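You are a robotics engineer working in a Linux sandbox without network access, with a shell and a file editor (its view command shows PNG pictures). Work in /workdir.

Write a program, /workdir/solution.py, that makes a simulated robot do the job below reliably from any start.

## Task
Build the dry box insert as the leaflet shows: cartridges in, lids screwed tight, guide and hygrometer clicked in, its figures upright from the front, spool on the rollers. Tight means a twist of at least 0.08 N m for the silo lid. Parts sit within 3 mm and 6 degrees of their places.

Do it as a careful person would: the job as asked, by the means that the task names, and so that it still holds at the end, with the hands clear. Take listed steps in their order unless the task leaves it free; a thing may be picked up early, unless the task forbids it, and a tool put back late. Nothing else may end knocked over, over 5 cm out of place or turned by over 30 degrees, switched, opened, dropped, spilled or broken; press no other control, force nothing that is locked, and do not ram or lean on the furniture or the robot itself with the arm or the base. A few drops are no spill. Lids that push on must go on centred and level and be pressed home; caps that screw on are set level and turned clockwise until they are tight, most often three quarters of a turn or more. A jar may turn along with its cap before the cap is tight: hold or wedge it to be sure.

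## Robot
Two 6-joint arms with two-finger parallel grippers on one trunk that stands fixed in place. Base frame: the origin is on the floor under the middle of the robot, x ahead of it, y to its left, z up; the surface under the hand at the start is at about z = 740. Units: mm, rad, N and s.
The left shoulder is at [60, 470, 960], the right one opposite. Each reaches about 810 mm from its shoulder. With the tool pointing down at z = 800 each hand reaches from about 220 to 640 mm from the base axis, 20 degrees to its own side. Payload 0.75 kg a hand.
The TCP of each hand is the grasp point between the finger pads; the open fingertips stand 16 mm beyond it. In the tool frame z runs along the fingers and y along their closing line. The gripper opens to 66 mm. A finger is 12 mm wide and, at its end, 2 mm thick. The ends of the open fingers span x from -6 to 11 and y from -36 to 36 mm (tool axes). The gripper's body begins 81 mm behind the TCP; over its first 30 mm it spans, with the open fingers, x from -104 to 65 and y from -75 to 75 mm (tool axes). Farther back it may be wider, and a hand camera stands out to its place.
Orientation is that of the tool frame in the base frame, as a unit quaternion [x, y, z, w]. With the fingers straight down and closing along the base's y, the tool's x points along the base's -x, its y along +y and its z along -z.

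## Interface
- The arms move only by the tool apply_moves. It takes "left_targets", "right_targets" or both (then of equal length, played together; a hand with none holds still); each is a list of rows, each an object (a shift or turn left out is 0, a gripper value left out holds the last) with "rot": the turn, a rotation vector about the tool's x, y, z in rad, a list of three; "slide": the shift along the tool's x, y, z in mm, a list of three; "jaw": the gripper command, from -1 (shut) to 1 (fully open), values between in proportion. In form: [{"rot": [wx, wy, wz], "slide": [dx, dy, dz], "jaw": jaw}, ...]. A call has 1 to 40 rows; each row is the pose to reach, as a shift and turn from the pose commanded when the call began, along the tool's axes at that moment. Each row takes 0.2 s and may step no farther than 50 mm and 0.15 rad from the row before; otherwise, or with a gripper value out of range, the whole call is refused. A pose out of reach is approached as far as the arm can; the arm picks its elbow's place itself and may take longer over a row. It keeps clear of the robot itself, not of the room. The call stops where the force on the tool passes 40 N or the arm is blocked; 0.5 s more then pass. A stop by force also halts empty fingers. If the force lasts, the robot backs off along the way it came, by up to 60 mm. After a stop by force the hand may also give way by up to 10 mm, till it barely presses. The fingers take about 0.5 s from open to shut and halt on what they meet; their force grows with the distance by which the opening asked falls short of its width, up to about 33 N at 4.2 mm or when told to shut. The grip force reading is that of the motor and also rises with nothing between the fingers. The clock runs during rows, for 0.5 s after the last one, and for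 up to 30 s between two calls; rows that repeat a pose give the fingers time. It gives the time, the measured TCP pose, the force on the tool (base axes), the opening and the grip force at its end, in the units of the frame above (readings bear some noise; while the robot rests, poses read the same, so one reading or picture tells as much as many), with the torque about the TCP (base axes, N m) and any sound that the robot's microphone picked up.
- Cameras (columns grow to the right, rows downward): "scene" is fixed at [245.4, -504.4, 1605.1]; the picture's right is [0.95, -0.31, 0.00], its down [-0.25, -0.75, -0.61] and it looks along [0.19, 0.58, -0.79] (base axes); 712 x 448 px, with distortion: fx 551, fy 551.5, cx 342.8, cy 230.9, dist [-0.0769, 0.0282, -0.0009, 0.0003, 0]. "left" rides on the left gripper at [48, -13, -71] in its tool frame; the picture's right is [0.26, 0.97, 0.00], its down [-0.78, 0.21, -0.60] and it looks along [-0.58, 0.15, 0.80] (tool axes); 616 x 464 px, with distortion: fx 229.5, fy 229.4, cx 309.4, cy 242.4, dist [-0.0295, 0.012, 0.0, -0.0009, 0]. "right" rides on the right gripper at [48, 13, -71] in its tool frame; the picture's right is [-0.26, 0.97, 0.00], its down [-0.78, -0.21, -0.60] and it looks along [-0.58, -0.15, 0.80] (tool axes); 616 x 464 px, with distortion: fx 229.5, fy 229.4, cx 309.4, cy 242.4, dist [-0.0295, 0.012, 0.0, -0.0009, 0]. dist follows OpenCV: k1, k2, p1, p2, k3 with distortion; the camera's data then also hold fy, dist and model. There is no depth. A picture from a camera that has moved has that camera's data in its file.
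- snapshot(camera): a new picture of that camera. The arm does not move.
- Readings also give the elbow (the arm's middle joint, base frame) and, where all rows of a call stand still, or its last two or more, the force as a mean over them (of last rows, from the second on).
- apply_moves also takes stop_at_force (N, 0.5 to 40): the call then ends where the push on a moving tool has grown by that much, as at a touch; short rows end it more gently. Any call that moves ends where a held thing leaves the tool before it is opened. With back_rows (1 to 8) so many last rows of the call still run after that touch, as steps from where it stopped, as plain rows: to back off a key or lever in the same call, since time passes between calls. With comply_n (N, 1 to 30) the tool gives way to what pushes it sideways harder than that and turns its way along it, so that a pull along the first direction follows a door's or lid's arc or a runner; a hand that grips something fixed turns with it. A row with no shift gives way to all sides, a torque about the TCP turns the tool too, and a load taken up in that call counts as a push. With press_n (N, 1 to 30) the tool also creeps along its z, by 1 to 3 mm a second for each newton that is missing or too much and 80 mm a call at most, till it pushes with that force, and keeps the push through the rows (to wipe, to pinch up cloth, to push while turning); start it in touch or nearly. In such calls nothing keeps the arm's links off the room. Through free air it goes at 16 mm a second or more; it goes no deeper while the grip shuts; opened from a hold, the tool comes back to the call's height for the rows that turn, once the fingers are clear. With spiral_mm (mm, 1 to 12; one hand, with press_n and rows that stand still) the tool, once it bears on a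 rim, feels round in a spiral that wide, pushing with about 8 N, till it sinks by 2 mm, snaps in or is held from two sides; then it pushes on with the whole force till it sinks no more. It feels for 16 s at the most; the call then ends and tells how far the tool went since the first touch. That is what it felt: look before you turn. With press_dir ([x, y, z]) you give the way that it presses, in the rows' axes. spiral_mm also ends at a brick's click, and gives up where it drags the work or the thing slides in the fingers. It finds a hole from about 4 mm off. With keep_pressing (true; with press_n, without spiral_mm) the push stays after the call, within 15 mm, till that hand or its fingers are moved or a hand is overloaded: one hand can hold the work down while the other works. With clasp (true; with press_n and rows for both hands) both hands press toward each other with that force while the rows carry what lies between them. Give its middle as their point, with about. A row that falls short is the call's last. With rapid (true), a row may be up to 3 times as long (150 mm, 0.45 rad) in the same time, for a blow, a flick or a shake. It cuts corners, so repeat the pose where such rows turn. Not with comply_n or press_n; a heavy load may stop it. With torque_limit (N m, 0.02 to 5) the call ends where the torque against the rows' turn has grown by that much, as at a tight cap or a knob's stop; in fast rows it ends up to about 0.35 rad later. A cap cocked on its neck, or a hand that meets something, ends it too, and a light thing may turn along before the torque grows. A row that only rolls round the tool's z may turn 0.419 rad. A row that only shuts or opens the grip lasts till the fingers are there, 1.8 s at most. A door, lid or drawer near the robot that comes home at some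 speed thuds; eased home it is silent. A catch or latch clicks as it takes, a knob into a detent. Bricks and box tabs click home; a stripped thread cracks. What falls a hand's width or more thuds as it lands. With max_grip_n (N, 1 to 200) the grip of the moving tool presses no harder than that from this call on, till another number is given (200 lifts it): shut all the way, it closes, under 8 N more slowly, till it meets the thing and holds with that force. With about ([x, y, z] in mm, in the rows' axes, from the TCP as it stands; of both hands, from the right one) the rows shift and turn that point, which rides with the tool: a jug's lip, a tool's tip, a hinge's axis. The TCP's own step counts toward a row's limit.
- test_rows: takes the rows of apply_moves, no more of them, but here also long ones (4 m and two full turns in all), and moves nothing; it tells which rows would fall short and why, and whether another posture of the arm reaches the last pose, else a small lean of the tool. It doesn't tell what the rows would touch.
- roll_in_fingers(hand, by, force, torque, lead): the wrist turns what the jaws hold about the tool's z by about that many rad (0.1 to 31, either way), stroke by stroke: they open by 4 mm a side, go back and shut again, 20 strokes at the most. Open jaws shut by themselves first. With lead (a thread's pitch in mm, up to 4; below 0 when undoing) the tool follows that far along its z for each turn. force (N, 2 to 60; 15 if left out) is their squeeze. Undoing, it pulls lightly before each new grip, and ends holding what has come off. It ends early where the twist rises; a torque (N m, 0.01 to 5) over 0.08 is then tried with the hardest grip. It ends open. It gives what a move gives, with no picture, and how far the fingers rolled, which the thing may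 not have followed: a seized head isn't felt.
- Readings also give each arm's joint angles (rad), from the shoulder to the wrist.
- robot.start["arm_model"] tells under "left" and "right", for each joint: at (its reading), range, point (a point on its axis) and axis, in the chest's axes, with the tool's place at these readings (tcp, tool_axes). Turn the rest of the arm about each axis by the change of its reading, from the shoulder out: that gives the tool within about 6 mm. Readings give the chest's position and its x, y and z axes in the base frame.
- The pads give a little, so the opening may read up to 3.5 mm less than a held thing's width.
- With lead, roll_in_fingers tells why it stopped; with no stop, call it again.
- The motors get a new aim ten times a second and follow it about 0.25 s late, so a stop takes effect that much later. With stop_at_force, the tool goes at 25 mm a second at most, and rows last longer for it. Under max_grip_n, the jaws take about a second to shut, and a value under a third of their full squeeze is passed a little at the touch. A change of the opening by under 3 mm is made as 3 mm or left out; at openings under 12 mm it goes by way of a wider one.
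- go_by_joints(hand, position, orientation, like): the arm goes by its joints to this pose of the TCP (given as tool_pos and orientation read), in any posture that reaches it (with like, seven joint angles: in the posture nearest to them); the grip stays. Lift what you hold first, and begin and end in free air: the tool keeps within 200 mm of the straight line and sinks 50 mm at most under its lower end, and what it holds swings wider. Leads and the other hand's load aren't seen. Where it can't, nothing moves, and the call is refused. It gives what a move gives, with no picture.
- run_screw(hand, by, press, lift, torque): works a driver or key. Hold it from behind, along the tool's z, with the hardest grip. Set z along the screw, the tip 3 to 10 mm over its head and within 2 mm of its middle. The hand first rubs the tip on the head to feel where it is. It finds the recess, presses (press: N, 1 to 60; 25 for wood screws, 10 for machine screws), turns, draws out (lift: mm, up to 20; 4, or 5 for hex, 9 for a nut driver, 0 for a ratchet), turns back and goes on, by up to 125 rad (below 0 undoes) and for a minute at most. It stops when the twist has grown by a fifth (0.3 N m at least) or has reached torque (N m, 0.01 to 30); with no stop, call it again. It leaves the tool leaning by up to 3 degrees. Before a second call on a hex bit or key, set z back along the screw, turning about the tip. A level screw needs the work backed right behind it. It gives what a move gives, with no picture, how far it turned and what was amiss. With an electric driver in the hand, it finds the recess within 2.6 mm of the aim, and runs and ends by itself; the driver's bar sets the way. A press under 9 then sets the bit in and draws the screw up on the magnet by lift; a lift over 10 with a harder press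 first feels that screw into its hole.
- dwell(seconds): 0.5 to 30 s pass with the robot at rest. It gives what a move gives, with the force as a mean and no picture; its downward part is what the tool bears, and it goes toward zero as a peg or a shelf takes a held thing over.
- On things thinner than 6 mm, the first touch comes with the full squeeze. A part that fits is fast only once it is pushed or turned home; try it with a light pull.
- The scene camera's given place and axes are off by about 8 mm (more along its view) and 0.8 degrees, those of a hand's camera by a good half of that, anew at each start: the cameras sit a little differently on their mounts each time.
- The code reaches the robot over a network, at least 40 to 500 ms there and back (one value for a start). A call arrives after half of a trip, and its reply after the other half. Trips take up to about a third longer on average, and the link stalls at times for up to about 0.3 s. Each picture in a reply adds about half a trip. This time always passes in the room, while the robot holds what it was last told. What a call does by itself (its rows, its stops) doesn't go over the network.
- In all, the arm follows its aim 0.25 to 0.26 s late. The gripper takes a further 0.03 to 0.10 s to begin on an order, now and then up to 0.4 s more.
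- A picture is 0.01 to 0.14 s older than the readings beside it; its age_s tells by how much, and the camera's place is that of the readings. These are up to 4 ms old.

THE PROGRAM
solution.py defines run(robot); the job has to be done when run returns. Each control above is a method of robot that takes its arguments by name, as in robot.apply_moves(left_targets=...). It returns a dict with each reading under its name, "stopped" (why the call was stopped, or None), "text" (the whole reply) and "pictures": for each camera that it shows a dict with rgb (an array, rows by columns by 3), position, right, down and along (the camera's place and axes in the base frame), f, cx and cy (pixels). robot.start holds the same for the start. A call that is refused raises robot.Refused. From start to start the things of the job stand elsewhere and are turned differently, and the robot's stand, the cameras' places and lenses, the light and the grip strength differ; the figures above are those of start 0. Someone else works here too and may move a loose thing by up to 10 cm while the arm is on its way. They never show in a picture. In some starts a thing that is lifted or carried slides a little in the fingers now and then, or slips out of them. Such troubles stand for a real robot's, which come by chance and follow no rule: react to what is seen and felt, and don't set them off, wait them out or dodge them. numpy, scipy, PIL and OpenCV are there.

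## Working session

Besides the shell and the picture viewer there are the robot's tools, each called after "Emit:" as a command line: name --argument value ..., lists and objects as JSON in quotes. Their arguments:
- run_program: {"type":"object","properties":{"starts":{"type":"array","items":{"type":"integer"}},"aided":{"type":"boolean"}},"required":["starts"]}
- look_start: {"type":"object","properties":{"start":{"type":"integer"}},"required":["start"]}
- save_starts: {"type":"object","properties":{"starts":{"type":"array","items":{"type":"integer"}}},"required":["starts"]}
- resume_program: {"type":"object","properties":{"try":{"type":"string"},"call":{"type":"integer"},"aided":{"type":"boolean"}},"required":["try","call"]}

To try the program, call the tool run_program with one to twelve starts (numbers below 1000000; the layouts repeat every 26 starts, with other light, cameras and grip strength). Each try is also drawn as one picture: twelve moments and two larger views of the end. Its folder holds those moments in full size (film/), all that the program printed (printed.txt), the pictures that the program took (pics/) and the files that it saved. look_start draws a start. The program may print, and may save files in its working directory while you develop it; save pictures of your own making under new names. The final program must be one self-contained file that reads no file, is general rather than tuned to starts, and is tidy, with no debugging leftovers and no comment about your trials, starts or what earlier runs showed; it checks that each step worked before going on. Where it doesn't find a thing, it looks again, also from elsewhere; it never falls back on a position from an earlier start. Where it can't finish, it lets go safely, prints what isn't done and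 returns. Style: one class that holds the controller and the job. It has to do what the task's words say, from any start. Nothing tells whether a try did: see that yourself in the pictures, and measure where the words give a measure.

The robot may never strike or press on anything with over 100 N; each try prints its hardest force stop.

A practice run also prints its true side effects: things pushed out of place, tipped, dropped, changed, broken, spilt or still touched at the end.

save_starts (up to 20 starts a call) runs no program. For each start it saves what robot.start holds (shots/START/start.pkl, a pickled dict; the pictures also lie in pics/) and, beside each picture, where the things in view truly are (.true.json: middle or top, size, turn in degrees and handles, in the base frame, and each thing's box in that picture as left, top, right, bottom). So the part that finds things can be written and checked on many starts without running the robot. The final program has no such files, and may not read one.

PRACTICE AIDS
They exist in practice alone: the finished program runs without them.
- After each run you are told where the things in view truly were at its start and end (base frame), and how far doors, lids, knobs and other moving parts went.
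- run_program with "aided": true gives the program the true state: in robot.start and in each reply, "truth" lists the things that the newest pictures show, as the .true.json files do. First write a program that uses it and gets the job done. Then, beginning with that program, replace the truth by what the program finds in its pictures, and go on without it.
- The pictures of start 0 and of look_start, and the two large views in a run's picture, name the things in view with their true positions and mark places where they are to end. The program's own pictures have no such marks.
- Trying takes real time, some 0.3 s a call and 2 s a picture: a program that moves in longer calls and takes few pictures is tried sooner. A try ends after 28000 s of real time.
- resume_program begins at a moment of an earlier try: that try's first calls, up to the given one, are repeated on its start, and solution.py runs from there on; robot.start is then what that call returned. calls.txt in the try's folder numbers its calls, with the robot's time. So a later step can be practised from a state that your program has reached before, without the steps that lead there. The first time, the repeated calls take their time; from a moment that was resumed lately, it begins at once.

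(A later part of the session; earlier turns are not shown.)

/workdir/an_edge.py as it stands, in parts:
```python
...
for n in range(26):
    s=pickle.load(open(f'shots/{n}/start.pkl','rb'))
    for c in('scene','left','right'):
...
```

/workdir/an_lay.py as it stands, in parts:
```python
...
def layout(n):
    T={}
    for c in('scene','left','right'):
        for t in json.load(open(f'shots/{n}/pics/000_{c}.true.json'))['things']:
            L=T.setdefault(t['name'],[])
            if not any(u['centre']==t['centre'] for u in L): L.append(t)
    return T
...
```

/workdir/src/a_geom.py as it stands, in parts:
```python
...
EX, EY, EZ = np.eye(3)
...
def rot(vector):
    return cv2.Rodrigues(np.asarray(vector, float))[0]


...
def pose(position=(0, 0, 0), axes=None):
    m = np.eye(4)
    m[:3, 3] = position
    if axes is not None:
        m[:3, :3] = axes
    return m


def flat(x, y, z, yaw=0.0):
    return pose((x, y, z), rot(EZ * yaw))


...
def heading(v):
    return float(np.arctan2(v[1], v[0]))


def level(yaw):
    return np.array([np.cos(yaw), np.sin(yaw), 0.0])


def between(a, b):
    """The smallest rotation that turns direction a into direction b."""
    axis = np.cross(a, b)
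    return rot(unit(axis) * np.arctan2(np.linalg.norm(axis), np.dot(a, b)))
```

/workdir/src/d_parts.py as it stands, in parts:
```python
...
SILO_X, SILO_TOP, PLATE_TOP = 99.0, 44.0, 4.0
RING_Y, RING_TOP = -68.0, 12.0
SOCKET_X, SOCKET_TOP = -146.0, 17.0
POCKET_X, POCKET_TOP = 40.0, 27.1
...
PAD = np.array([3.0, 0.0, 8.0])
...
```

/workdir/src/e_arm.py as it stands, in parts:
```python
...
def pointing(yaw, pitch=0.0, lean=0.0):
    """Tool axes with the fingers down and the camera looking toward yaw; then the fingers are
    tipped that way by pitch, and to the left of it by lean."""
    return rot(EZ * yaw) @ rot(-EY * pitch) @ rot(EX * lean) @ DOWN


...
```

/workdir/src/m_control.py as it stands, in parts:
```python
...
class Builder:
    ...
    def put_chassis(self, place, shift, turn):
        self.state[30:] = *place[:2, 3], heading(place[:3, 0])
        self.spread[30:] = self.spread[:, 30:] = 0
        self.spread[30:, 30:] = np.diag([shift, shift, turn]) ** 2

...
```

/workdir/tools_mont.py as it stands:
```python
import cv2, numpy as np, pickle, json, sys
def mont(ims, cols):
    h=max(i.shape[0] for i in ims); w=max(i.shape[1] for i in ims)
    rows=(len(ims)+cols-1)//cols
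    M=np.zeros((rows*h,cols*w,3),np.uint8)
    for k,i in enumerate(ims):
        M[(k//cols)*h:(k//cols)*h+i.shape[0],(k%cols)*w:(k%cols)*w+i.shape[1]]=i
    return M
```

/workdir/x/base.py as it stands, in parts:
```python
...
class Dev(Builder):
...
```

```bash
cd /workdir; cat src/m_control.py src/n_handle.py x/base.py build.py dev.py vv.py
```

```text
# ---------------------------------------------------------------- the controller and the job

class Builder:
    def __init__(self, robot):
        self.robot = robot
        start = robot.start
        chest = pose(start["chest position"], np.array(start["chest axes"]).T)
        self.arms = {hand: make_arm(start["arm_model"][hand], chest) for hand in HANDS}
        self.note(start)
        for number, (hand, arm) in enumerate(self.arms.items()):
            arm.aim, arm.lag, arm.way, arm.strain = arm.joints.copy(), LAG.copy(), np.zeros(6), np.zeros(6)
            arm.lost, arm.load, arm.held, arm.weight, arm.jaw = False, None, None, 0.0, 1.0
            arm.slot = slice(15 * number, 15 * number + 15)
            arm.mount = inverse(forward(arm, arm.joints)[0]) @ make_view(start["pictures"][hand])["given"]
            arm.looked = arm.joints.copy()
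        # One Kalman filter holds the errors of both arms and the chassis' x, y and yaw.
        self.state = np.zeros(33)
        self.spread = np.diag(np.r_[ARM_DOUBT, ARM_DOUBT, 1, 1, 1] ** 2)
        self.forms = {kind: make() for kind, make in SHAPES.items()}
        self.things = []

    # ------------------------------------------------------------ moving

    def note(self, reply):
        self.reply = reply
        for hand, arm in self.arms.items():
            joints = np.array(reply[hand + "_joint angles"])[JOINTS]
            tool, rates = forward(arm, joints)
            miss = reply[hand + "_tool_pos"] - tool[:3, 3]
            arm.joints = joints + rates[:3].T @ np.linalg.solve(rates[:3] @ rates[:3].T + 1e4 * np.eye(3), miss)
            arm.opening = reply[hand + "_opening"]

    def tool(self, hand):
        arm = self.arms[hand]
        return true_tool(arm, arm.joints, self.state[arm.slot])

    def joints(self, hand, tool):
        arm = self.arms[hand]
        return joints_for(arm, tool, self.state[arm.slot])

    def send(self, hand, aims, **options):
        """Gives the joints these aims, one a row. Tells why the robot stopped, if it did."""
        arm = self.arms[hand]
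        poses = [forward(arm, arm.aim)[0]]
        for aim in aims:
            step = gap(poses[-1], forward(arm, aim)[0])
            count = int(max(np.linalg.norm(step[:3]) / 48, np.linalg.norm(step[3:]) / 0.14)) + 1
            poses += [poses[-1] @ nudge(step * k / count) for k in range(1, count + 1)]
        for first in range(0, len(poses) - 1, 40):
            steps = [gap(poses[first], one) for one in poses[first + 1:first + 41]]
            rows = [{"slide": step[:3].tolist(), "rot": step[3:].tolist(), "jaw": arm.jaw} for step in steps]
            self.note(self.robot.apply_moves(**{hand + "_targets": rows}, **options))
            if self.reply["stopped"]:
                break
        arm.aim = aims[-1]
        if self.reply["stopped"] or "press_n" in options:
            self.lose_aim(hand)
        return self.reply["stopped"]

    def lose_aim(self, hand):
        """The robot has shifted the commanded pose by itself: the next free move will tell where to."""
        arm = self.arms[hand]
        arm.aim, arm.strain, arm.lost = arm.joints.copy(), np.zeros(6), True

    @staticmethod
    def lag(arm):
        return arm.lag.mean(0) + arm.way * (arm.lag[0] - arm.lag[1]) / 2

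    def follow(self, hand, tools, push=0.0, free=True, **options):
        """Leads the tool through these poses, aiming ahead of each joint by its friction and its load.
        A downward push (N) is built up on the way."""
        arm = self.arms[hand]
        path = [self.joints(hand, tool) for tool in tools]
        before, at, aim, aims = arm.joints, arm.joints, arm.aim - arm.strain, []
        strain = forward(arm, path[-1])[1][2] * (arm.weight - push) / 1000 / STIFFNESS
        for joints, share in zip(path, np.linspace(0, 1, len(path) + 1)[1:]):
            going = np.abs(joints - at) > 0.0007
            arm.way = np.where(going, np.sign(joints - at), arm.way)
            at = np.where(going, joints, at)
            aim = np.where(going, joints - self.lag(arm), aim)
            aims.append(aim + share * strain + (1 - share) * arm.strain)
        arm.strain = strain
        stopped = self.send(hand, aims + aims[-1:], **options)
        if free and not push and not stopped:
            surprise = np.where(np.abs(at - before) > 0.004, arm.joints - arm.aim + strain - self.lag(arm), 0)
            if arm.lost:
                arm.aim, arm.lost = arm.aim + surprise, False
            else:
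                arm.lag += np.clip(surprise, -0.01, 0.01) * np.where(arm.way == np.array([[1], [-1]]), 0.25, 0.08)
        return stopped

    def route(self, hand, target, corners=(), speed=1.0):
        """Tool poses along straight lines through the corners to a pose, easing in and out. The tool
        turns about the vertical in the sense that its roll joint allows."""
        arm = self.arms[hand]
        start = self.tool(hand)
        change = self.joints(hand, target) - arm.joints
        spin = sum(forward(arm, arm.joints + share * change)[1][5] @ change for share in (0.1, 0.3, 0.5, 0.7, 0.9)) / 5
        turn = target[:3, :3] @ start[:3, :3].T
        yaw = spin + wrap(np.arctan2(turn[1, 0] - turn[0, 1], turn[0, 0] + turn[1, 1]) - spin)
        tilt = rot_vector(rot(-EZ * yaw) @ turn)
        points = np.array([start[:3, 3], *corners, target[:3, 3]])
        marks = np.r_[0, np.cumsum(np.linalg.norm(np.diff(points, axis=0), axis=1) + 1e-6)]
        span = max(marks[-1] / 40, np.hypot(yaw, np.linalg.norm(tilt)) / 0.13) / speed
        shares = np.sin(np.linspace(0, np.pi / 2, int(span + 1.5 * np.sqrt(span)) + 2)[1:]) ** 2
        return [pose([np.interp(share * marks[-1], marks, points[:, k]) for k in range(3)],
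                     rot(EZ * yaw * share) @ rot(tilt * share) @ start[:3, :3]) for share in shares]

    def move(self, hand, target, corners=(), speed=1.0, **options):
        return self.follow(hand, self.route(hand, target, corners, speed), **options)

    def swing(self, hand, target):
        """Goes to a pose by the joints, as is needed where the wrist has to bend the other way."""
        arm = self.arms[hand]
        joints = self.joints(hand, target)
        tool = forward(arm, joints)[0]
        self.note(self.robot.go_by_joints(hand=hand, position=tool[:3, 3].tolist(), like=np.insert(joints, 2, 0).tolist(),
                                          orientation=Rotation.from_matrix(tool[:3, :3]).as_quat().tolist()))
        arm.aim, arm.strain, arm.way, arm.lost = joints, np.zeros(6), np.zeros(6), False

    def grip(self, hand, opening, **options):
        arm = self.arms[hand]
        arm.jaw = float(np.clip(opening / 33 - 1, -1, 1))
        self.send(hand, [arm.aim], **options)
        return arm.opening

    # ------------------------------------------------------------ seeing

    def look(self, hand):
        arm = self.arms[hand]
        view = make_view(self.robot.snapshot(camera=hand)["pictures"][hand])
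        view.update(hand=hand, joints=arm.joints, cover=[(fingers_shape(arm.opening)[1], inverse(arm.mount), 1.5)])
        # The step at the tool stands for flex that changes as the arm moves.
        keep = np.ones(33)
        keep[arm.slot][9:] = np.exp(-np.linalg.norm(arm.joints - arm.looked) / 1.5)
        fresh = np.zeros(33)
        fresh[arm.slot] = ARM_DOUBT ** 2
        self.state *= keep
        self.spread = self.spread * np.outer(keep, keep) + np.diag(fresh * (1 - keep ** 2))
        arm.looked = arm.joints
        return view

    def camera(self, view, state=None):
        arm = self.arms[view["hand"]]
        return true_tool(arm, view["joints"], (self.state if state is None else state)[arm.slot]) @ arm.mount

    def chassis(self, state=None):
        x, y, yaw = (self.state if state is None else state)[30:]
        return flat(x, y, TABLE, yaw)

    def put_chassis(self, place, shift, turn):
        self.state[30:] = *place[:2, 3], heading(place[:3, 0])
        self.spread[30:] = self.spread[:, 30:] = 0
        self.spread[30:, 30:] = np.diag([shift, shift, turn]) ** 2

    def find_mount(self, hand):
        """Finds where the camera sits on the hand from the open fingers in its picture."""
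        arm = self.arms[hand]
        view = dict(self.look(hand), cover=[])
        form, given = fingers_shape(arm.opening)[0], inverse(arm.mount)
        fits = []
        for shift in [(0, 0, 0), *(5 * np.eye(3)), *(-5 * np.eye(3))]:
            start = slide_shape(view, form, given @ pose(shift), 30)[0]
            fits.append(fit_shape(view, form, start, [4, 4, 4, 0.008, 0.008, 0.008],
                                  reaches=(16, 12, 8, 6, 4, 3, 2, 2), prior=given))
        best = max(fits, key=lambda fit: fit["count"])
        if best["share"] > 0.7:
            arm.mount = inverse(best["place"])
        return best["share"] > 0.7

    def see_chassis(self, view, cover=()):
        """Fits the chassis in a hand's picture and learns from it. Tells whether it was there."""
        def shown(state):
            return inverse(self.camera(view, state)) @ self.chassis(state)

        form, prior = self.forms["chassis"], shown(self.state)
        steps = np.diag(np.sqrt(np.diag(self.spread))) / 100
        rates = np.array([gap(prior, shown(self.state + step)) / step.sum() for step in steps]).T
        doubt = rates @ self.spread @ rates.T + np.diag([0.15, 0.15, 0.2, 0.0015, 0.0015, 0.0007]) ** 2
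        fit = fit_shape(view, form, prior, doubt, cover, (4, 3, 2, 2))
        if fit["share"] < 0.7:
            start = slide_shape(view, form, prior, 30, cover)[0]
            other = fit_shape(view, form, start, doubt, cover, (12, 8, 8, 6, 4, 3, 2, 2), prior)
            fit = max(fit, other, key=lambda one: one["count"])
        step = gap(prior, fit["place"])
        self.last_fit = fit, step @ np.linalg.solve(doubt, step)
        if fit["share"] < 0.5 or fit["count"] < 60 or step @ np.linalg.solve(doubt, step) > 80:
            return False
        gain = self.spread @ rates.T @ np.linalg.inv(doubt)
        self.state = self.state + gain @ step
        self.state = self.state + gain @ gap(shown(self.state), fit["place"])
        left = np.linalg.inv(np.linalg.inv(doubt) + fit["info"] / 2)
        self.spread = self.spread - gain @ (doubt - left) @ gain.T
        return True

    def see(self, view, thing, shift=6.0, turn=0.1):
        """Fits a loose thing near where it is believed to be. Tells whether it was there."""
        camera, form = self.camera(view), self.forms[thing.kind]
        prior = inverse(camera) @ thing.place
        axes = np.kron(np.eye(2), thing.place[:3, :3])
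        doubt = axes.T @ np.diag([shift, shift, *thing.play, thing.play[1], turn]) ** 2 @ axes
        cover = [(self.forms[other.kind], inverse(camera) @ other.place, 0.5)
                 for other in self.things if other is not thing and other.state != "held"]
        fit = fit_shape(view, form, prior, doubt, cover, (5, 4, 3, 2, 2))
        if fit["share"] < 0.75:
            start = slide_shape(view, form, prior, int(min(3 * shift * view["f"] / prior[2, 3], 40)), cover)[0]
            fit = max(fit, fit_shape(view, form, start, doubt, cover, (8, 6, 4, 3, 2, 2), prior),
                      key=lambda one: one["count"])
        self.last_fit = fit, gap(prior, fit["place"])
        if fit["share"] < 0.5 or fit["count"] < 25:
            return False
        thing.place = camera @ fit["place"]
        return True

    def see_load(self, view):
        """Fits the held thing in its own hand's picture. Tells whether it was there."""
        arm = self.arms[view["hand"]]
        prior = inverse(arm.mount) @ arm.held
        axes = np.kron(np.eye(2), arm.held[:3, :3])
        doubt = axes.T @ np.diag([2, 0.4, 2, 0.01, 0.04, 0.02]) ** 2 @ axes
        form = self.forms[arm.load.kind]
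        fit = max((fit_shape(view, form, prior, doubt * scale, (), reaches)
                   for scale, reaches in ((1, (5, 4, 3, 2, 2)), (6, (20, 16, 12, 8, 6, 4, 3, 2, 2)))),
                  key=lambda one: one["count"])
        self.last_fit = fit, gap(prior, fit["place"])
        if fit["share"] < 0.5 or fit["count"] < 25:
            return False
        arm.held = arm.mount @ fit["place"]
        return True

    # ------------------------------------------------------------ keeping clear

    def room(self, points, skip=()):
        """How far the nearest of these points is from the table, the robot's stand and the things."""
        gaps = [points[:, 2].min() - TABLE + 6, np.maximum(points[:, 0] - 190, points[:, 2] - 845).min()]
        solids = [("chassis", self.chassis())] * ("chassis" not in skip)
        solids += [(one.kind, one.place) for one in self.things if one.state != "held" and one not in skip]
        return min(gaps + [distance_to(self.forms[kind], carry(inverse(place), points)).min() for kind, place in solids])

    def effort(self, hand, tool, reach_limit=REACH):
        """A cost for the arm's posture at a pose; infinite where it can't take it."""
        arm = self.arms[hand]
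        reach = np.linalg.norm(wrist_reach(arm, tool))
        if reach > reach_limit:
            return np.inf
        joints = self.joints(hand, tool)
        if (np.minimum(joints - arm.limits[0], arm.limits[1] - joints) < JOINT_MARGINS).any() or abs(joints[4]) < 0.25:
            return np.inf
        return max(reach - 560, 0) ** 2 / 200 + 0.5 * joints[5] ** 2 + 20 * max(0.5 - abs(joints[4]), 0)

    def travel(self, hand, target):
        """Takes the hand and its load to a pose, rising as far as the things on the way ask."""
        arm = self.arms[hand]
        if arm.joints[4] * self.joints(hand, target)[4] < 0:
            self.move(hand, pose((*self.tool(hand)[:2, 3], max(self.tool(hand)[2, 3], 980)), self.tool(hand)[:3, :3]))
            self.swing(hand, pose((*target[:2, 3], max(target[2, 3], 1000)), target[:3, :3]))
        points = hand_points(max(arm.opening, 33 * (arm.jaw + 1)))
        if arm.load:
            points = np.vstack([points, carry(arm.held, self.forms[arm.load.kind]["edges"][::4, :3])])
        start = self.tool(hand)
        enough = min(14, *(self.room(carry(end, points)) - 2 for end in (start, target)))
        for rise in (None, 0, 15, 30, 50, 75, 100, 140):
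            top = max(start[2, 3], target[2, 3]) + (rise or 0)
            corners = [] if rise is None else [(*end[:2, 3], top) for end in (start, target)]
            if self.room(np.vstack([carry(tool, points) for tool in self.route(hand, target, corners, 0.5)])) > enough:
                break
        return self.move(hand, target, corners, 0.7 if arm.load else 1.0)
import pickle
np.set_printoptions(precision=1,suppress=True,linewidth=200)
DEG=np.array([1,1,1,57.3,57.3,57.3]); R=np.radians
NAMES={'insert chassis':'chassis','spool roller':'roller','desiccant cartridge':'cartridge','sample spool':'spool','silo lid':'lid','hygrometer':'hygrometer','filament guide':'guide'}
def true_things(truth):
    out=[]
    for t in truth:
        k=NAMES.get(t['name']); c=np.array(t['centre']); Y=rot(EZ*R(t['yaw']))
        if k=='chassis': P=pose(np.r_[c[:2],740]+Y@[18.5,27,0],Y)
        elif k=='roller': P=pose(c,Y@rot(EY*np.pi/2))
        elif k=='spool': P=pose(c,Y@rot(EX*np.pi/2))
        elif k: P=pose((*c[:2],t['foot_top_z'][0]),Y)
        else: continue
        out.append((k,P))
    return out
class Dev(Builder):
    def __init__(s,robot):
        s.views=[]; s.moves=[]; s.truth=true_things(robot.start.get('truth',[])); super().__init__(robot)
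        s.things=[SimpleNamespace(kind=k,place=P,state='loose',play=(1.5,.05) if k=='roller' else (.7,.005)) for k,P in s.truth if k!='chassis']
    def true(s,kind,hands=('scene',)):
        return [t for c in hands for t in s.robot.snapshot(camera=c)['truth'] if NAMES.get(t['name'],t['name'])==kind]
    def tell(s,kind,hands=('scene',)):
        for t in s.true(kind,hands): print('  TRUE',kind,t['centre'],t['yaw'],t['tilt'],t['foot_top_z'])
    def get(s,kind): return [t for t in s.things if t.kind==kind]
    def fitted(s): f,d=s.last_fit; return '%.2f/%d %s'%(f['share'],f['count'],np.round(d*DEG if np.ndim(d) else d,1))
    def look(s,hand):
        v=super().look(hand); s.views.append(dict(rgb=np.clip(v['image']+.5,0,255).astype(np.uint8),cam=s.camera(v),mount=s.arms[hand].mount,opening=s.arms[hand].opening,chassis=s.chassis(),things=[(t.kind,t.place,t.state) for t in s.things],held=s.arms[hand].load and (s.arms[hand].load.kind,s.arms[hand].held),**{k:v[k] for k in v if k not in('image','cover')})); return v
    def send(s,hand,aims,**o):
        a=s.arms[hand]; st=super().send(hand,aims,**o)
        s.moves.append(dict(hand=hand,aim=aims[-1],joints=a.joints,way=a.way.copy(),lag=s.lag(a),n=len(aims),o=o,read={k:v for k,v in s.reply.items() if k not in('pictures','truth')}))
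        if st: print('STOP',st[:150])
        return st
    def save(s): pickle.dump(dict(views=s.views,moves=s.moves,state=s.state,arms=s.arms),open('log.pkl','wb'))
    def force(s,h): return np.array(s.reply.get(h+'_mean force',s.reply[h+'_ft_force']))
    def aim_at(s,point,axes,back):
        return pose(np.asarray(point)-back*unit(axes@[-0.25,0,1]),axes)
    def calibrate(s,hands=HANDS):
        s.put_chassis([P for k,P in s.truth if k=='chassis'][0],8,.05); C0=s.chassis()
        for h,sg in(('left',1),('right',-1)):
            s.move(h,pose((300,sg*520,980),pointing(sg*.3)))
        for h,sg in(('left',1),('right',-1)):
            if h not in hands: continue
            a=s.arms[h]; m=a.mount; ok=s.find_mount(h); print(h,'mount',ok,gap(m,a.mount)*DEG)
            base=heading(s.chassis()[:3,3]-a.points[1])
            for dy,pit,back in((0,0,230),(-50,15,170),(50,15,170),(0,35,150)):
                T=s.aim_at(s.chassis()[:3,3],pointing(base+R(dy),R(pit)),back); w=wrist_reach(a,T); n=np.linalg.norm(w)
                if n>585: T[:3,3]-=unit(w*[1,1,0])*(n-585)
                s.move(h,T); ok=s.see_chassis(s.look(h)); f,chi=s.last_fit
                print(' look',ok,'%.2f %d chi %.0f'%(f['share'],f['count'],chi),s.state[a.slot][:6]*1000,s.state[a.slot][6:9],'ch',gap(C0,s.chassis())[[0,1,5]]*[1,1,57.3])
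            s.move(h,pose((300,sg*520,980),pointing(sg*.3)))
import sys,glob
s=''.join(open(f).read() for f in sorted(glob.glob('/workdir/src/*.py')))
for f in sys.argv[1:]: s+='\n\n'+open(f).read()
open('/workdir/solution.py','w').write(s); compile(s,'solution.py','exec'); print(len(s.splitlines()),'lines')
import pickle, json, sys, os, time, glob
import numpy as np, cv2
from tools_mont import mont
np.set_printoptions(precision=2,suppress=True,linewidth=200)
for _f in ('a_geom','b_shape','c_fit','d_parts','e_arm','f_plan','g_kinds'): exec(open(f'/workdir/src/{_f}.py').read())
def draw(view,items,s=2,crop=None,flip=True):
    im=cv2.resize(np.clip(view['image'][...,::-1],0,255).astype(np.uint8),None,fx=s,fy=s,interpolation=cv2.INTER_CUBIC)
    for it in items:
        form,place=it[:2]; cover=it[2] if len(it)>2 else ()
        _,P,A,H,W=shown_edges(view,form,place,cover)
        if len(P)==0: continue
        px,n=edge_normals(view,place,P,A,H); off,hh=seek_edges(view,px,n,W,2)
        for p,o,h in zip(px,off,hh):
            cv2.circle(im,(int((p[0]+.5)*s),int((p[1]+.5)*s)),1,(0,255,0) if abs(o)<1 and h>2 else (0,0,255),-1)
    if crop is not None:
        x,y,r=[int(v) for v in crop]; im=cv2.copyMakeBorder(im,r*s,r*s,r*s,r*s,0)[max(0,y*s):max(0,y*s)+2*r*s,max(0,x*s):max(0,x*s)+2*r*s]
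    return cv2.rotate(im,cv2.ROTATE_180) if flip else im
def refine_dims(make,D,obs,keys,iters=4,reaches=(4,3,2,2),prior=3.0,verbose=True):
    """obs: list of dict(view,place,doubt,cover). joint refinement of dims and poses"""
    D=dict(D); D0=dict(D)
    for it in range(iters):
        cache={}
        H=np.eye(len(keys))/prior**2; g=np.array([D0[k]-D[k] for k in keys])/prior**2; sh=[]
        reach=reaches[min(it,len(reaches)-1)]
        for o in obs:
            a=o.get('arg',())
            if a not in cache: cache[a]=(make(D,*a),[make({**D,k:D[k]+0.05},*a) for k in keys])
            form,forms=cache[a]
            v=o['view']; f=fit_shape(v,form,o['place'],o['doubt'],o.get('cover',()),(reach+1,reach,2),prior=o.get('prior')); o['place']=C=f['place']; sh.append(f['share'])
            idx,P,A,Hh,W=shown_edges(v,form,C,o.get('cover',()))
            if len(idx)<8: continue
            px,n=edge_normals(v,C,P,A,Hh); off,hh=seek_edges(v,px,n,W,reach)
            w=np.clip((hh-1)/5,0,1)/(1+(off/(0.5*reach))**2)**2
            eye=inverse(C)[:3,3]
            Jd=np.array([((project(v,carry(C,edges_from(fm,eye)[idx,:3]))-px)*n).sum(1)/0.05 for fm in forms]).T
            Jp=pixel_rates(v,C,P,n); App=Jp.T@(Jp*w[:,None])+np.diag(1/np.asarray(o['doubt'],float)**2); Adp=Jd.T@(Jp*w[:,None])
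            gp=Jp.T@(w*off)+(gap(C,o['prior'])/np.asarray(o['doubt'],float)**2 if 'prior' in o else 0)
            o['back']=(np.linalg.solve(App,gp),np.linalg.solve(App,Adp.T))
            H+=Jd.T@(Jd*w[:,None])-Adp@np.linalg.solve(App,Adp.T); g+=Jd.T@(w*off)-Adp@np.linalg.solve(App,gp)
        d=np.linalg.solve(H,g)
        for k,x in zip(keys,d): D[k]+=x
        for o in obs:
            if 'back' in o: b=o.pop('back'); o['place']=o['place']@nudge(b[0]-b[1]@d)
        if verbose: print(it,'share %.2f'%np.mean(sh),'maxstep %.2f'%np.abs(d).max())
    sd=np.sqrt(np.diag(np.linalg.inv(H)))
    print(' '.join(f'{k}={D[k]:.2f}({s:.2f})' for k,s in zip(keys,sd)))
    return D

def toolT(r,h): return pose(r[h+'_tool_pos'],Rotation.from_quat(r[h+'_orientation']).as_matrix())
DEG=np.array([1,1,1,57.3,57.3,57.3])
def mount_of(pic,r,h):
    v=make_view(pic); C=inverse(v['given'])@toolT(r,h); form=fingers_shape(r[h+'_opening'])[0]
    C1,sc=slide_shape(v,form,C,36); f=fit_shape(v,form,C1,[4,4,4,.008,.008,.008],reaches=(24,20,16,12,8,6,4,3,2,2),prior=C)
    return inverse(f['place']),f['share']
def hand_view(l,mount):
    v=make_view(l['pic']); h=l['cam']; v['cover']=[(fingers_shape(l['read'][h+'_opening'])[1],inverse(mount),1.5)]
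    v['tool']=toolT(l['read'],h); v['cam']=v['tool']@mount; return v
def true_pose(t,z=None):
    return flat(*t['centre'][:2],740 if z is None else z,np.radians(t['yaw']))
# usage: vv.py run cols scale idx...   (overlay with +idx)
from dev import *
from types import SimpleNamespace
D=pickle.load(open(glob.glob(f'runs/{sys.argv[1]}*')[0]+'/log.pkl','rb')); V=D['views']; F={k:m() for k,m in SHAPES.items()}; ims=[]; sc=float(sys.argv[3])
print(len(V),''.join(v['hand'][0] for v in V))
for a in sys.argv[4:]:
    over=a.startswith('+'); i=int(a.lstrip('+')); v=dict(V[i]); v['image']=v['rgb'].astype(np.float32); items=[]
    v['cover']=[(fingers_shape(v['opening'])[1],inverse(v['mount']),1.5)] if v['hand']!='scene' else []
    if over:
        items=[(F[k],inverse(v['cam'])@P) for k,P,st in [*v['things'],('chassis',v['chassis'],0)] if st!='held']
        if v['held']: items.append((F[v['held'][0]],inverse(v['mount'])@v['held'][1]))
    im=draw(v,items,2,flip=v['hand']!='scene'); im=cv2.resize(im,(int(616*sc),int(464*sc)),interpolation=cv2.INTER_AREA); cv2.putText(im,str(i),(5,20),0,.6,(0,255,255),2); ims.append(im)
cv2.imwrite('v/a.png',mont(ims,int(sys.argv[2])))
```

```bash
cd /workdir; cat an_lay.py x/e3.py; python3 an_lay.py | head -60; cat shots/0/pics/*scene*.true.json | head -c 3000; ls shots/0 shots/0/pics
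```

```text
from dev import *
def layout(n):
    T={}
    for c in('scene','left','right'):
        for t in json.load(open(f'shots/{n}/pics/000_{c}.true.json'))['things']:
            L=T.setdefault(t['name'],[])
            if not any(u['centre']==t['centre'] for u in L): L.append(t)
    return T
SL=np.array([60,470,960.]);SR=np.array([60,-470,960.])
if __name__=='__main__':
  for n in range(26):
    T=layout(n); 
    if 'sample spool' not in T: print(n,'no spool');continue
    t=T['sample spool'][0]; c=np.array(t['centre']); u=level(np.radians(t['yaw'])); a=np.cross(EZ,u)
    if a@(c-SL)<0:a=-a
    if u@(c-SL)<0:u=-u
    out=[]
    for lean in(0,5,10,15,20):
        best=(1e9,)
        for ti in range(0,61,5):
            z=-EZ*np.cos(np.radians(ti))+u*np.sin(np.radians(ti)); z=z*np.cos(np.radians(lean))+a*np.sin(np.radians(lean))
            d=np.linalg.norm(c+EZ*55-200*z-SL)
            if d<best[0]:best=(d,ti)
        out.append('%3.0f@%2d'%best)
    hub=np.linalg.norm(c+EZ*48-200*a-SL)
    r=lambda name,S,h:[int(np.hypot(*(np.array(t['centre'])-S)[:2])) for t in T.get(name,[])]
    print(n,c[:2],int(t['yaw']),'off-axis %.0f'%np.degrees(np.arccos(a@unit((c-SL)*[1,1,0]))),out,'hub %.0f'%hub,'| rol',r('spool roller',SL,0),'gui',r('filament guide',SL,0),'cart',r('desiccant cartridge',SR,0),'lid',r('silo lid',SR,0),'hyg',r('hygrometer',SR,0))
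def run(robot):
    b=Dev(robot); b.calibrate(('left',)); h='left'; a=b.arms[h]; sp=b.get('spool')[0]
    c=sp.place[:3,3]; ax=sp.place[:3,2]*np.sign(sp.place[:3,2]@(c-a.points[1]))
    T=b.aim_at(c,pointing(heading(ax),R(25)),260); b.travel(h,T); print(b.see(b.look(h),sp),b.fitted())
    c=sp.place[:3,3]; ax=sp.place[:3,2]*np.sign(sp.place[:3,2]@(c-a.points[1]))
    def rep(tag,T):
        t=b.true('spool')[0]
        print(tag,'r %.0f'%np.linalg.norm((b.tool(h)[:3,3]-a.points[1])[:2]),b.tool(h)[:3,3]-T[:3,3],'F',b.force(h),'lag',(a.joints-a.aim)*1000,a.opening,t['centre'],t['tilt'],[t['centre'] for t in b.true('spool chock')])
    A=pointing(heading(ax),np.pi/2)@rot(EZ*np.pi/2)
    G=pose(c+EZ*46-ax*4,A); H=pose(G[:3,3]-ax*60,A)
    b.move(h,pose((0,0,80))@H); b.grip(h,62); b.move(h,H)
    b.move(h,G,speed=.5,free=False); b.grip(h,0); rep('shut',G); inn=unit((a.points[1]-c)*[1,1,0])
    for d in(0,12,24,36,48):
        U=pose(inn*d+EZ*25)@G; st=b.move(h,U,push=EZ*3.,speed=.5); rep('up%d'%d,U)
        if b.tool(h)[2,3]>U[2,3]-8: break
    for d,z in((d+10,45),(d+60,60),(d+120,100),(d+120,60)):
        U=pose(inn*d+EZ*z)@G; st=b.move(h,U,push=EZ*3.,speed=.5); rep('on%d'%d,U); b.look(h)
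    b.save()
0 [617. 385.] -112 off-axis 13 ['550@55', '532@55', '515@55', '498@55', '481@55'] hub 384 | rol [454, 482] gui [442] cart [704, 419] lid [535, 592] hyg [651]
1 [673. 336.] -94 off-axis 8 ['625@45', '608@45', '590@45', '573@45', '556@45'] hub 441 | rol [512, 557] gui [472] cart [513, 493] lid [569, 556] hyg [697]
2 [715.  94.] -102 off-axis 18 ['721@60', '704@60', '687@60', '670@60', '654@60'] hub 576 | rol [472, 475] gui [474] cart [620, 407] lid [661, 495] hyg [630]
3 [696. 248.] -69 off-axis 40 ['577@60', '562@60', '548@60', '534@60', '522@60'] hub 545 | rol [489, 539] gui [443] cart [596, 402] lid [596, 586] hyg [686]
4 [710. 365.] -109 off-axis 10 ['651@50', '634@50', '616@50', '599@50', '582@50'] hub 473 | rol [341, 387] gui [300] cart [654, 534] lid [604, 491] hyg [634]
5 [610. 145.] -113 off-axis 8 ['638@45', '621@45', '603@45', '586@45', '569@45'] hub 452 | rol [442, 444] gui [448] cart [488, 455] lid [563, 617] hyg [648]
6 [717. 240.] -83 off-axis 26 ['639@60', '622@60', '605@60', '589@60', '574@60'] hub 533 | rol [517, 555] gui [485] cart [464, 478] lid [547, 552] hyg [671]
7 [641. 314.] -98 off-axis 7 ['603@40', '586@40', '568@40', '551@40', '533@40'] hub 415 | rol [402, 425] gui [385] cart [451, 492] lid [578, 630] hyg [672]
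8 [604. 293.] -94 off-axis 14 ['556@55', '539@55', '521@55', '504@55', '487@55'] hub 393 | rol [392, 410] gui [381] cart [453, 417] lid [587, 562] hyg [647]
9 [617. 222.] -92 off-axis 22 ['568@60', '551@60', '534@60', '517@60', '501@60'] hub 442 | rol [441, 482] gui [406] cart [570, 467] lid [600, 677] hyg [705]
10 [624. 230.] -123 off-axis 10 ['607@50', '589@50', '572@50', '555@50', '538@50'] hub 429 | rol [459, 514] gui [417] cart [466, 392] lid [598, 635] hyg [588]
11 [616. 279.] -101 off-axis 8 ['588@40', '570@40', '553@40', '535@40', '518@40'] hub 403 | rol [414, 453] gui [381] cart [550, 455] lid [492, 498] hyg [687]
12 [612. 237.] -53 off-axis 60 ['458@60', '447@60', '438@60', '430@60', '425@60'] hub 537 | rol [454, 505] gui [407] cart [583, 419] lid [521, 571] hyg [636]
13 [601. 322.] -91 off-axis 14 ['545@55', '527@55', '510@55', '493@55', '476@55'] hub 383 | rol [418, 404] gui [437] cart [602, 475] lid [660, 542] hyg [629]
14 [692. 284.] -100 off-axis 6 ['660@40', '643@40', '625@40', '608@40', '591@40'] hub 471 | rol [399, 438] gui [366] cart [443, 432] lid [584, 503] hyg [673]
15 [617. 326.] -56 off-axis 48 ['460@60', '446@60', '433@60', '422@60', '412@60'] hub 477 | rol [381, 435] gui [358] cart [449, 509] lid [586, 510] hyg [659]
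16 [698. 121.] -118 off-axis 1 ['735@ 5', '718@ 5', '701@ 5', '683@ 5', '666@ 5'] hub 536 | rol [424, 479] gui [372] cart [419, 458] lid [529, 439] hyg [666]
17 [622. 211.] -71 off-axis 44 ['515@60', '500@60', '486@60', '473@60', '462@60'] hub 503 | rol [396, 436] gui [364] cart [450, 505] lid [594, 442] hyg [706]
18 [597. 342.] -121 off-axis 18 ['526@60', '509@60', '492@60', '475@60', '458@60'] hub 379 | rol [418, 443] gui [400] cart [468, 401] lid [570, 474] hyg [683]
19 [676. 208.] -89 off-axis 24 ['619@60', '602@60', '586@60', '569@60', '554@60'] hub 503 | rol [539, 546] gui [539] cart [463, 357] lid [534, 504] hyg [653]
20 [626. 330.] -74 off-axis 30 ['519@60', '502@60', '486@60', '470@60', '455@60'] hub 433 | rol [409, 456] gui [365] cart [466, 437] lid [576, 535] hyg [649]
21 [673. 118.] -68 off-axis 52 ['581@60', '568@60', '557@60', '547@60', '539@60'] hub 612 | rol [534, 568] gui [514] cart [635, 374] lid [447, 550] hyg [675]
22 [597.  77.] -116 off-axis 10 ['657@55', '640@55', '622@55', '605@55', '588@55'] hub 480 | rol [488, 529] gui [451] cart [547, 362] lid [430, 557] hyg [617]
23 [599. 284.] -118 off-axis 9 ['568@45', '551@45', '533@45', '516@45', '499@45'] hub 386 | rol [436, 452] gui [427] cart [600, 424] lid [554, 491] hyg [646]
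24 [575. 327.] -90 off-axis 16 ['516@60', '499@60', '481@60', '464@60', '447@60'] hub 359 | rol [413, 447] gui [403] cart [516, 438] lid [600, 530] hyg [666]
25 [589. 312.] -110 off-axis 3 ['561@20', '544@20', '526@20', '509@20', '491@20'] hub 366 | rol [404, 452] gui [359] cart [516, 384] lid [601, 510] hyg [657]
{"time_s": 0.0, "things": [{"name": "insert chassis", "centre": [383.0, -19.0, 762.0], "size": [283.0, 138.0, 45.0], "yaw": 171.0, "tilt": 0, "foot_top_z": [740.0, 785.0], "box": [248, 295, 410, 338]}, {"name": "spool roller", "centre": [487.0, 314.0, 760.0], "size": [72.0, 30.0, 30.0], "yaw": -3.0, "tilt": 4, "foot_top_z": [744.0, 777.0], "box": [310, 147, 344, 166]}, {"name": "spool roller", "centre": [487.0, 246.0, 759.0], "size": [72.0, 30.0, 30.0], "yaw": 135.0, "tilt": 0, "foot_top_z": [744.0, 774.0], "box": [318, 168, 354, 191]}, {"name": "desiccant cartridge", "centre": [605.0, -23.0, 767.0], "size": [30.0, 30.0, 54.0], "yaw": 155.0, "tilt": 0, "foot_top_z": [740.0, 794.0], "box": [434, 249, 451, 276]}, {"name": "desiccant cartridge", "centre": [373.0, -190.0, 767.0], "size": [30.0, 30.0, 54.0], "yaw": -77.0, "tilt": 0, "foot_top_z": [740.0, 794.0], "box": [342, 374, 361, 398]}, {"name": "sample spool", "centre": [617.0, 385.0, 815.0], "size": [140.0, 140.0, 44.0], "yaw": -112.0, "tilt": 90, "foot_top_z": [745.0, 885.0], "box": [361, 72, 385, 137]}, {"name": "silo lid", "centre": [506.0, -173.0, 754.0], "size": [47.0, 47.0, 28.0], "yaw": -112.0, "tilt": 0, "foot_top_z": [740.0, 767.0], "box": [408, 338, 437, 370]}, {"name": "silo lid", "centre": [622.0, -282.0, 754.0], "size": [47.0, 47.0, 28.0], "yaw": -86.0, "tilt": 0, "foot_top_z": [740.0, 767.0], "box": [497, 375, 530, 408]}, {"name": "hygrometer", "centre": [653.0, -200.0, 750.0], "size": [41.0, 41.0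, 20.0], "yaw": -33.0, "tilt": 0, "foot_top_z": [740.0, 760.0], "box": [493, 331, 519, 357]}, {"name": "filament guide", "centre": [490.0, 366.0, 785.0], "size": [16.0, 20.0, 82.0], "yaw": -93.0, "tilt": 0, "foot_top_z": [744.0, 826.0], "box": [316, 116, 326, 146]}, {"name": "roller rest", "centre": [487.0, 308.0, 750.0], "size": [160.0, 80.0, 21.0], "yaw": -93.0, "tilt": 0, "foot_top_z": [740.0, 761.0], "box": [303, 137, 354, 194]}]}shots/0:
pics
start.pkl

shots/0/pics:
000_left.json
000_left.png
000_left.true.json
000_right.json
000_right.png
000_right.true.json
000_scene.json
000_scene.png
000_scene.true.json
```

View /workdir/start0/pics/000_scene.png

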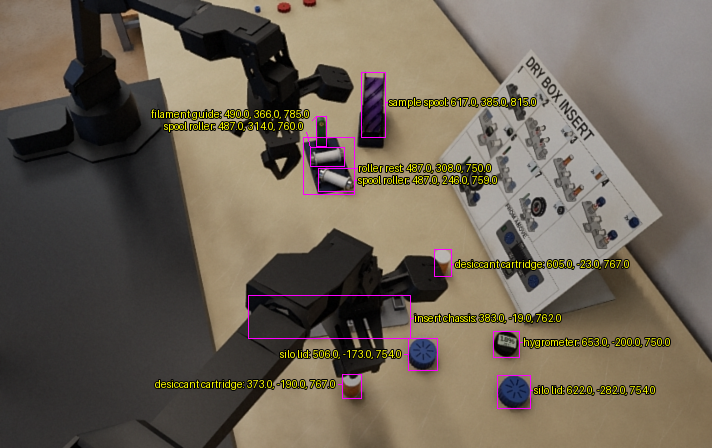

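```bash
cd /workdir; cat > src/g_kinds.py <<'EOF'


# ---------------------------------------------------------------- what goes where
# For each kind of part, in the leaflet's order: the hand that fits it, its seats in the chassis, the height
# above a seat at which it first meets the chassis, its width in the grip, how far the fingers open for it,
# its radius on the table and its weight (N).

AXLE = np.array([[0.0, 1, 0], [0, 0, 1], [1, 0, 0]])
KINDS = {
    "roller": SimpleNamespace(hand="left", seats=[pose((x, 0, 20), AXLE) for x in (POCKET_X, -POCKET_X)],
                              mouth=18, width=22.3, wide=40, radius=38, weight=0.3),
    "cartridge": SimpleNamespace(hand="right", seats=[pose((x, 0, PLATE_TOP)) for x in (-SILO_X, SILO_X)],
                                 mouth=41, width=28.7, wide=52, radius=15, weight=0.3),
    "lid": SimpleNamespace(hand="right", seats=[pose((x, 0, 36)) for x in (-SILO_X, SILO_X)],
                           mouth=22, width=46.5, wide=66, radius=24, weight=0.2),
    "hygrometer": SimpleNamespace(hand="right", seats=[pose((0, RING_Y, PLATE_TOP))],
                                  mouth=8, width=41, wide=62, radius=21, weight=0.2),
    "guide": SimpleNamespace(hand="left", seats=[pose((SOCKET_X, 0, PLATE_TOP))],
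                             mouth=13, width=19.5, wide=40, radius=12, weight=0.2),
    "spool": SimpleNamespace(hand="left", seats=[pose((0, 0, 91), AXLE)],
                             mouth=8, width=42, wide=62, radius=72, weight=2.8),
}
GRIP_HEIGHTS = {"cartridge": 50.0, "lid": 18.0, "hygrometer": 18.0, "guide": 58.0}


def align(kind, place, goal):
    """Of the poses in which a part is as good as at its goal, the one that is turned the least from place."""
    axis = goal[:3, 2]
    if kind == "hygrometer":
        return goal
    if kind == "guide":
        return goal if place[:3, 0] @ goal[:3, 0] > 0 else goal @ flat(0, 0, 0, np.pi)
    if kind in ("roller", "spool") and place[:3, 2] @ axis < 0:
        axis = -axis
    return pose(goal[:3, 3], between(place[:3, 2], axis) @ place[:3, :3])


def grasps_from_above(point, yaws, pitches=(0, 10, 20, 30, 40), leans=(0,), pad=PAD):
    return [(pose(point, pointing(yaw, pitch, lean)) @ pose(-pad), 12 * pitch + 3 * (pitch > 0) + 10 * abs(lean))
            for yaw in yaws for pitch in np.radians(pitches) for lean in np.radians(leans)]


def grasps(kind, place):
    """Tool poses that grip a part at this place, each with a cost."""
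    centre, both_ways = place[:3, 3], np.array([0, np.pi])
    if kind == "spool":
        return [(pose(centre + 46 * EZ - 4 * level(yaw), pointing(yaw + skew, np.pi / 2) @ rot(EZ * roll))
                 @ pose((-PAD[0], 0, 0)), 60 * abs(skew)) for yaw in heading(place[:3, 2]) + both_ways
                for skew in np.radians([0, -8, 8, -16, 16]) for roll in (-np.pi / 2, np.pi / 2)]
    if kind == "roller":
        return grasps_from_above(centre, heading(place[:3, 2]) + both_ways, (0, 15), (0, -10, 10, -20, 20))
    point = centre + EZ * GRIP_HEIGHTS[kind]
    if kind == "guide":
        return grasps_from_above(point, heading(place[:3, 0]) + both_ways, (0, -10, 10, 20, 30))
    return grasps_from_above(point, np.radians(np.arange(0, 360, 15)), pad=PAD * (0.3 if kind == "lid" else 1, 1, 1))
EOF
cat > t_station.py <<'EOF'
from dev import *
from an_lay import layout
src=''.join(open(f).read() for f in sorted(glob.glob('src/*.py'))); exec(src); exec(open('x/base.py').read())
class Fake:
    def __init__(s,n):
        s.start=pickle.load(open(f'shots/{n}/start.pkl','rb')); s.start['truth']=[t for L in layout(n).values() for t in L]
def fake(n):
    b=Dev(Fake(n)); b.put_chassis([P for k,P in b.truth if k=='chassis'][0],8,.05); return b
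if __name__=='__main__':
    for n in range(26):
        T=layout(n); print(n,{k.split()[-1]:len(v) for k,v in T.items()})
EOF
python3 t_station.py
```

```text
0 {'chassis': 1, 'roller': 2, 'cartridge': 2, 'spool': 1, 'lid': 2, 'hygrometer': 1, 'guide': 1, 'rest': 1}
1 {'chassis': 1, 'roller': 2, 'cartridge': 2, 'spool': 1, 'lid': 2, 'hygrometer': 1, 'guide': 1, 'rest': 1}
2 {'chassis': 1, 'roller': 2, 'cartridge': 2, 'spool': 1, 'lid': 2, 'hygrometer': 1, 'guide': 1, 'rest': 1, 'chock': 1}
3 {'chassis': 1, 'roller': 2, 'cartridge': 2, 'spool': 1, 'lid': 2, 'hygrometer': 1, 'guide': 1, 'rest': 1}
4 {'chassis': 1, 'roller': 2, 'cartridge': 2, 'spool': 1, 'lid': 2, 'hygrometer': 1, 'guide': 1, 'rest': 1}
5 {'chassis': 1, 'roller': 2, 'cartridge': 2, 'spool': 1, 'lid': 2, 'hygrometer': 1, 'guide': 1, 'rest': 1, 'chock': 1}
6 {'chassis': 1, 'roller': 2, 'cartridge': 2, 'spool': 1, 'lid': 2, 'hygrometer': 1, 'guide': 1, 'rest': 1}
7 {'chassis': 1, 'roller': 2, 'cartridge': 2, 'spool': 1, 'lid': 2, 'hygrometer': 1, 'guide': 1, 'rest': 1, 'chock': 1}
8 {'chassis': 1, 'roller': 2, 'cartridge': 2, 'spool': 1, 'lid': 2, 'hygrometer': 1, 'guide': 1, 'rest': 1}
9 {'chassis': 1, 'roller': 2, 'cartridge': 2, 'spool': 1, 'lid': 2, 'hygrometer': 1, 'guide': 1, 'rest': 1, 'chock': 1}
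10 {'chassis': 1, 'roller': 2, 'cartridge': 2, 'spool': 1, 'lid': 2, 'hygrometer': 1, 'guide': 1, 'rest': 1}
11 {'chassis': 1, 'roller': 2, 'cartridge': 2, 'spool': 1, 'lid': 2, 'hygrometer': 1, 'guide': 1, 'rest': 1}
12 {'chassis': 1, 'roller': 2, 'cartridge': 2, 'spool': 1, 'lid': 2, 'hygrometer': 1, 'guide': 1, 'rest': 1}
13 {'chassis': 1, 'roller': 2, 'cartridge': 2, 'spool': 1, 'lid': 2, 'hygrometer': 1, 'guide': 1, 'rest': 1, 'chock': 1, 'leaflet': 1}
14 {'chassis': 1, 'roller': 2, 'cartridge': 2, 'spool': 1, 'lid': 2, 'hygrometer': 1, 'guide': 1, 'rest': 1}
15 {'chassis': 1, 'roller': 2, 'cartridge': 2, 'spool': 1, 'lid': 2, 'hygrometer': 1, 'guide': 1, 'rest': 1}
16 {'chassis': 1, 'roller': 2, 'cartridge': 2, 'spool': 1, 'lid': 2, 'hygrometer': 1, 'guide': 1, 'rest': 1}
17 {'chassis': 1, 'roller': 2, 'cartridge': 2, 'spool': 1, 'lid': 2, 'hygrometer': 1, 'guide': 1, 'rest': 1}
18 {'chassis': 1, 'roller': 2, 'cartridge': 2, 'spool': 1, 'lid': 2, 'hygrometer': 1, 'guide': 1, 'rest': 1}
19 {'chassis': 1, 'roller': 2, 'cartridge': 2, 'spool': 1, 'lid': 2, 'hygrometer': 1, 'guide': 1, 'rest': 1}
20 {'chassis': 1, 'roller': 2, 'cartridge': 2, 'spool': 1, 'lid': 2, 'hygrometer': 1, 'guide': 1, 'rest': 1}
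21 {'chassis': 1, 'roller': 2, 'cartridge': 2, 'spool': 1, 'lid': 2, 'hygrometer': 1, 'guide': 1, 'rest': 1, 'chock': 1}
22 {'chassis': 1, 'roller': 2, 'cartridge': 2, 'spool': 1, 'lid': 2, 'hygrometer': 1, 'guide': 1, 'rest': 1, 'chock': 1}
23 {'chassis': 1, 'roller': 2, 'cartridge': 2, 'spool': 1, 'lid': 2, 'hygrometer': 1, 'guide': 1, 'rest': 1, 'chock': 1}
24 {'chassis': 1, 'roller': 2, 'cartridge': 2, 'spool': 1, 'lid': 2, 'hygrometer': 1, 'guide': 1}
25 {'chassis': 1, 'roller': 2, 'cartridge': 2, 'spool': 1, 'lid': 2, 'hygrometer': 1, 'guide': 1, 'rest': 1}
```

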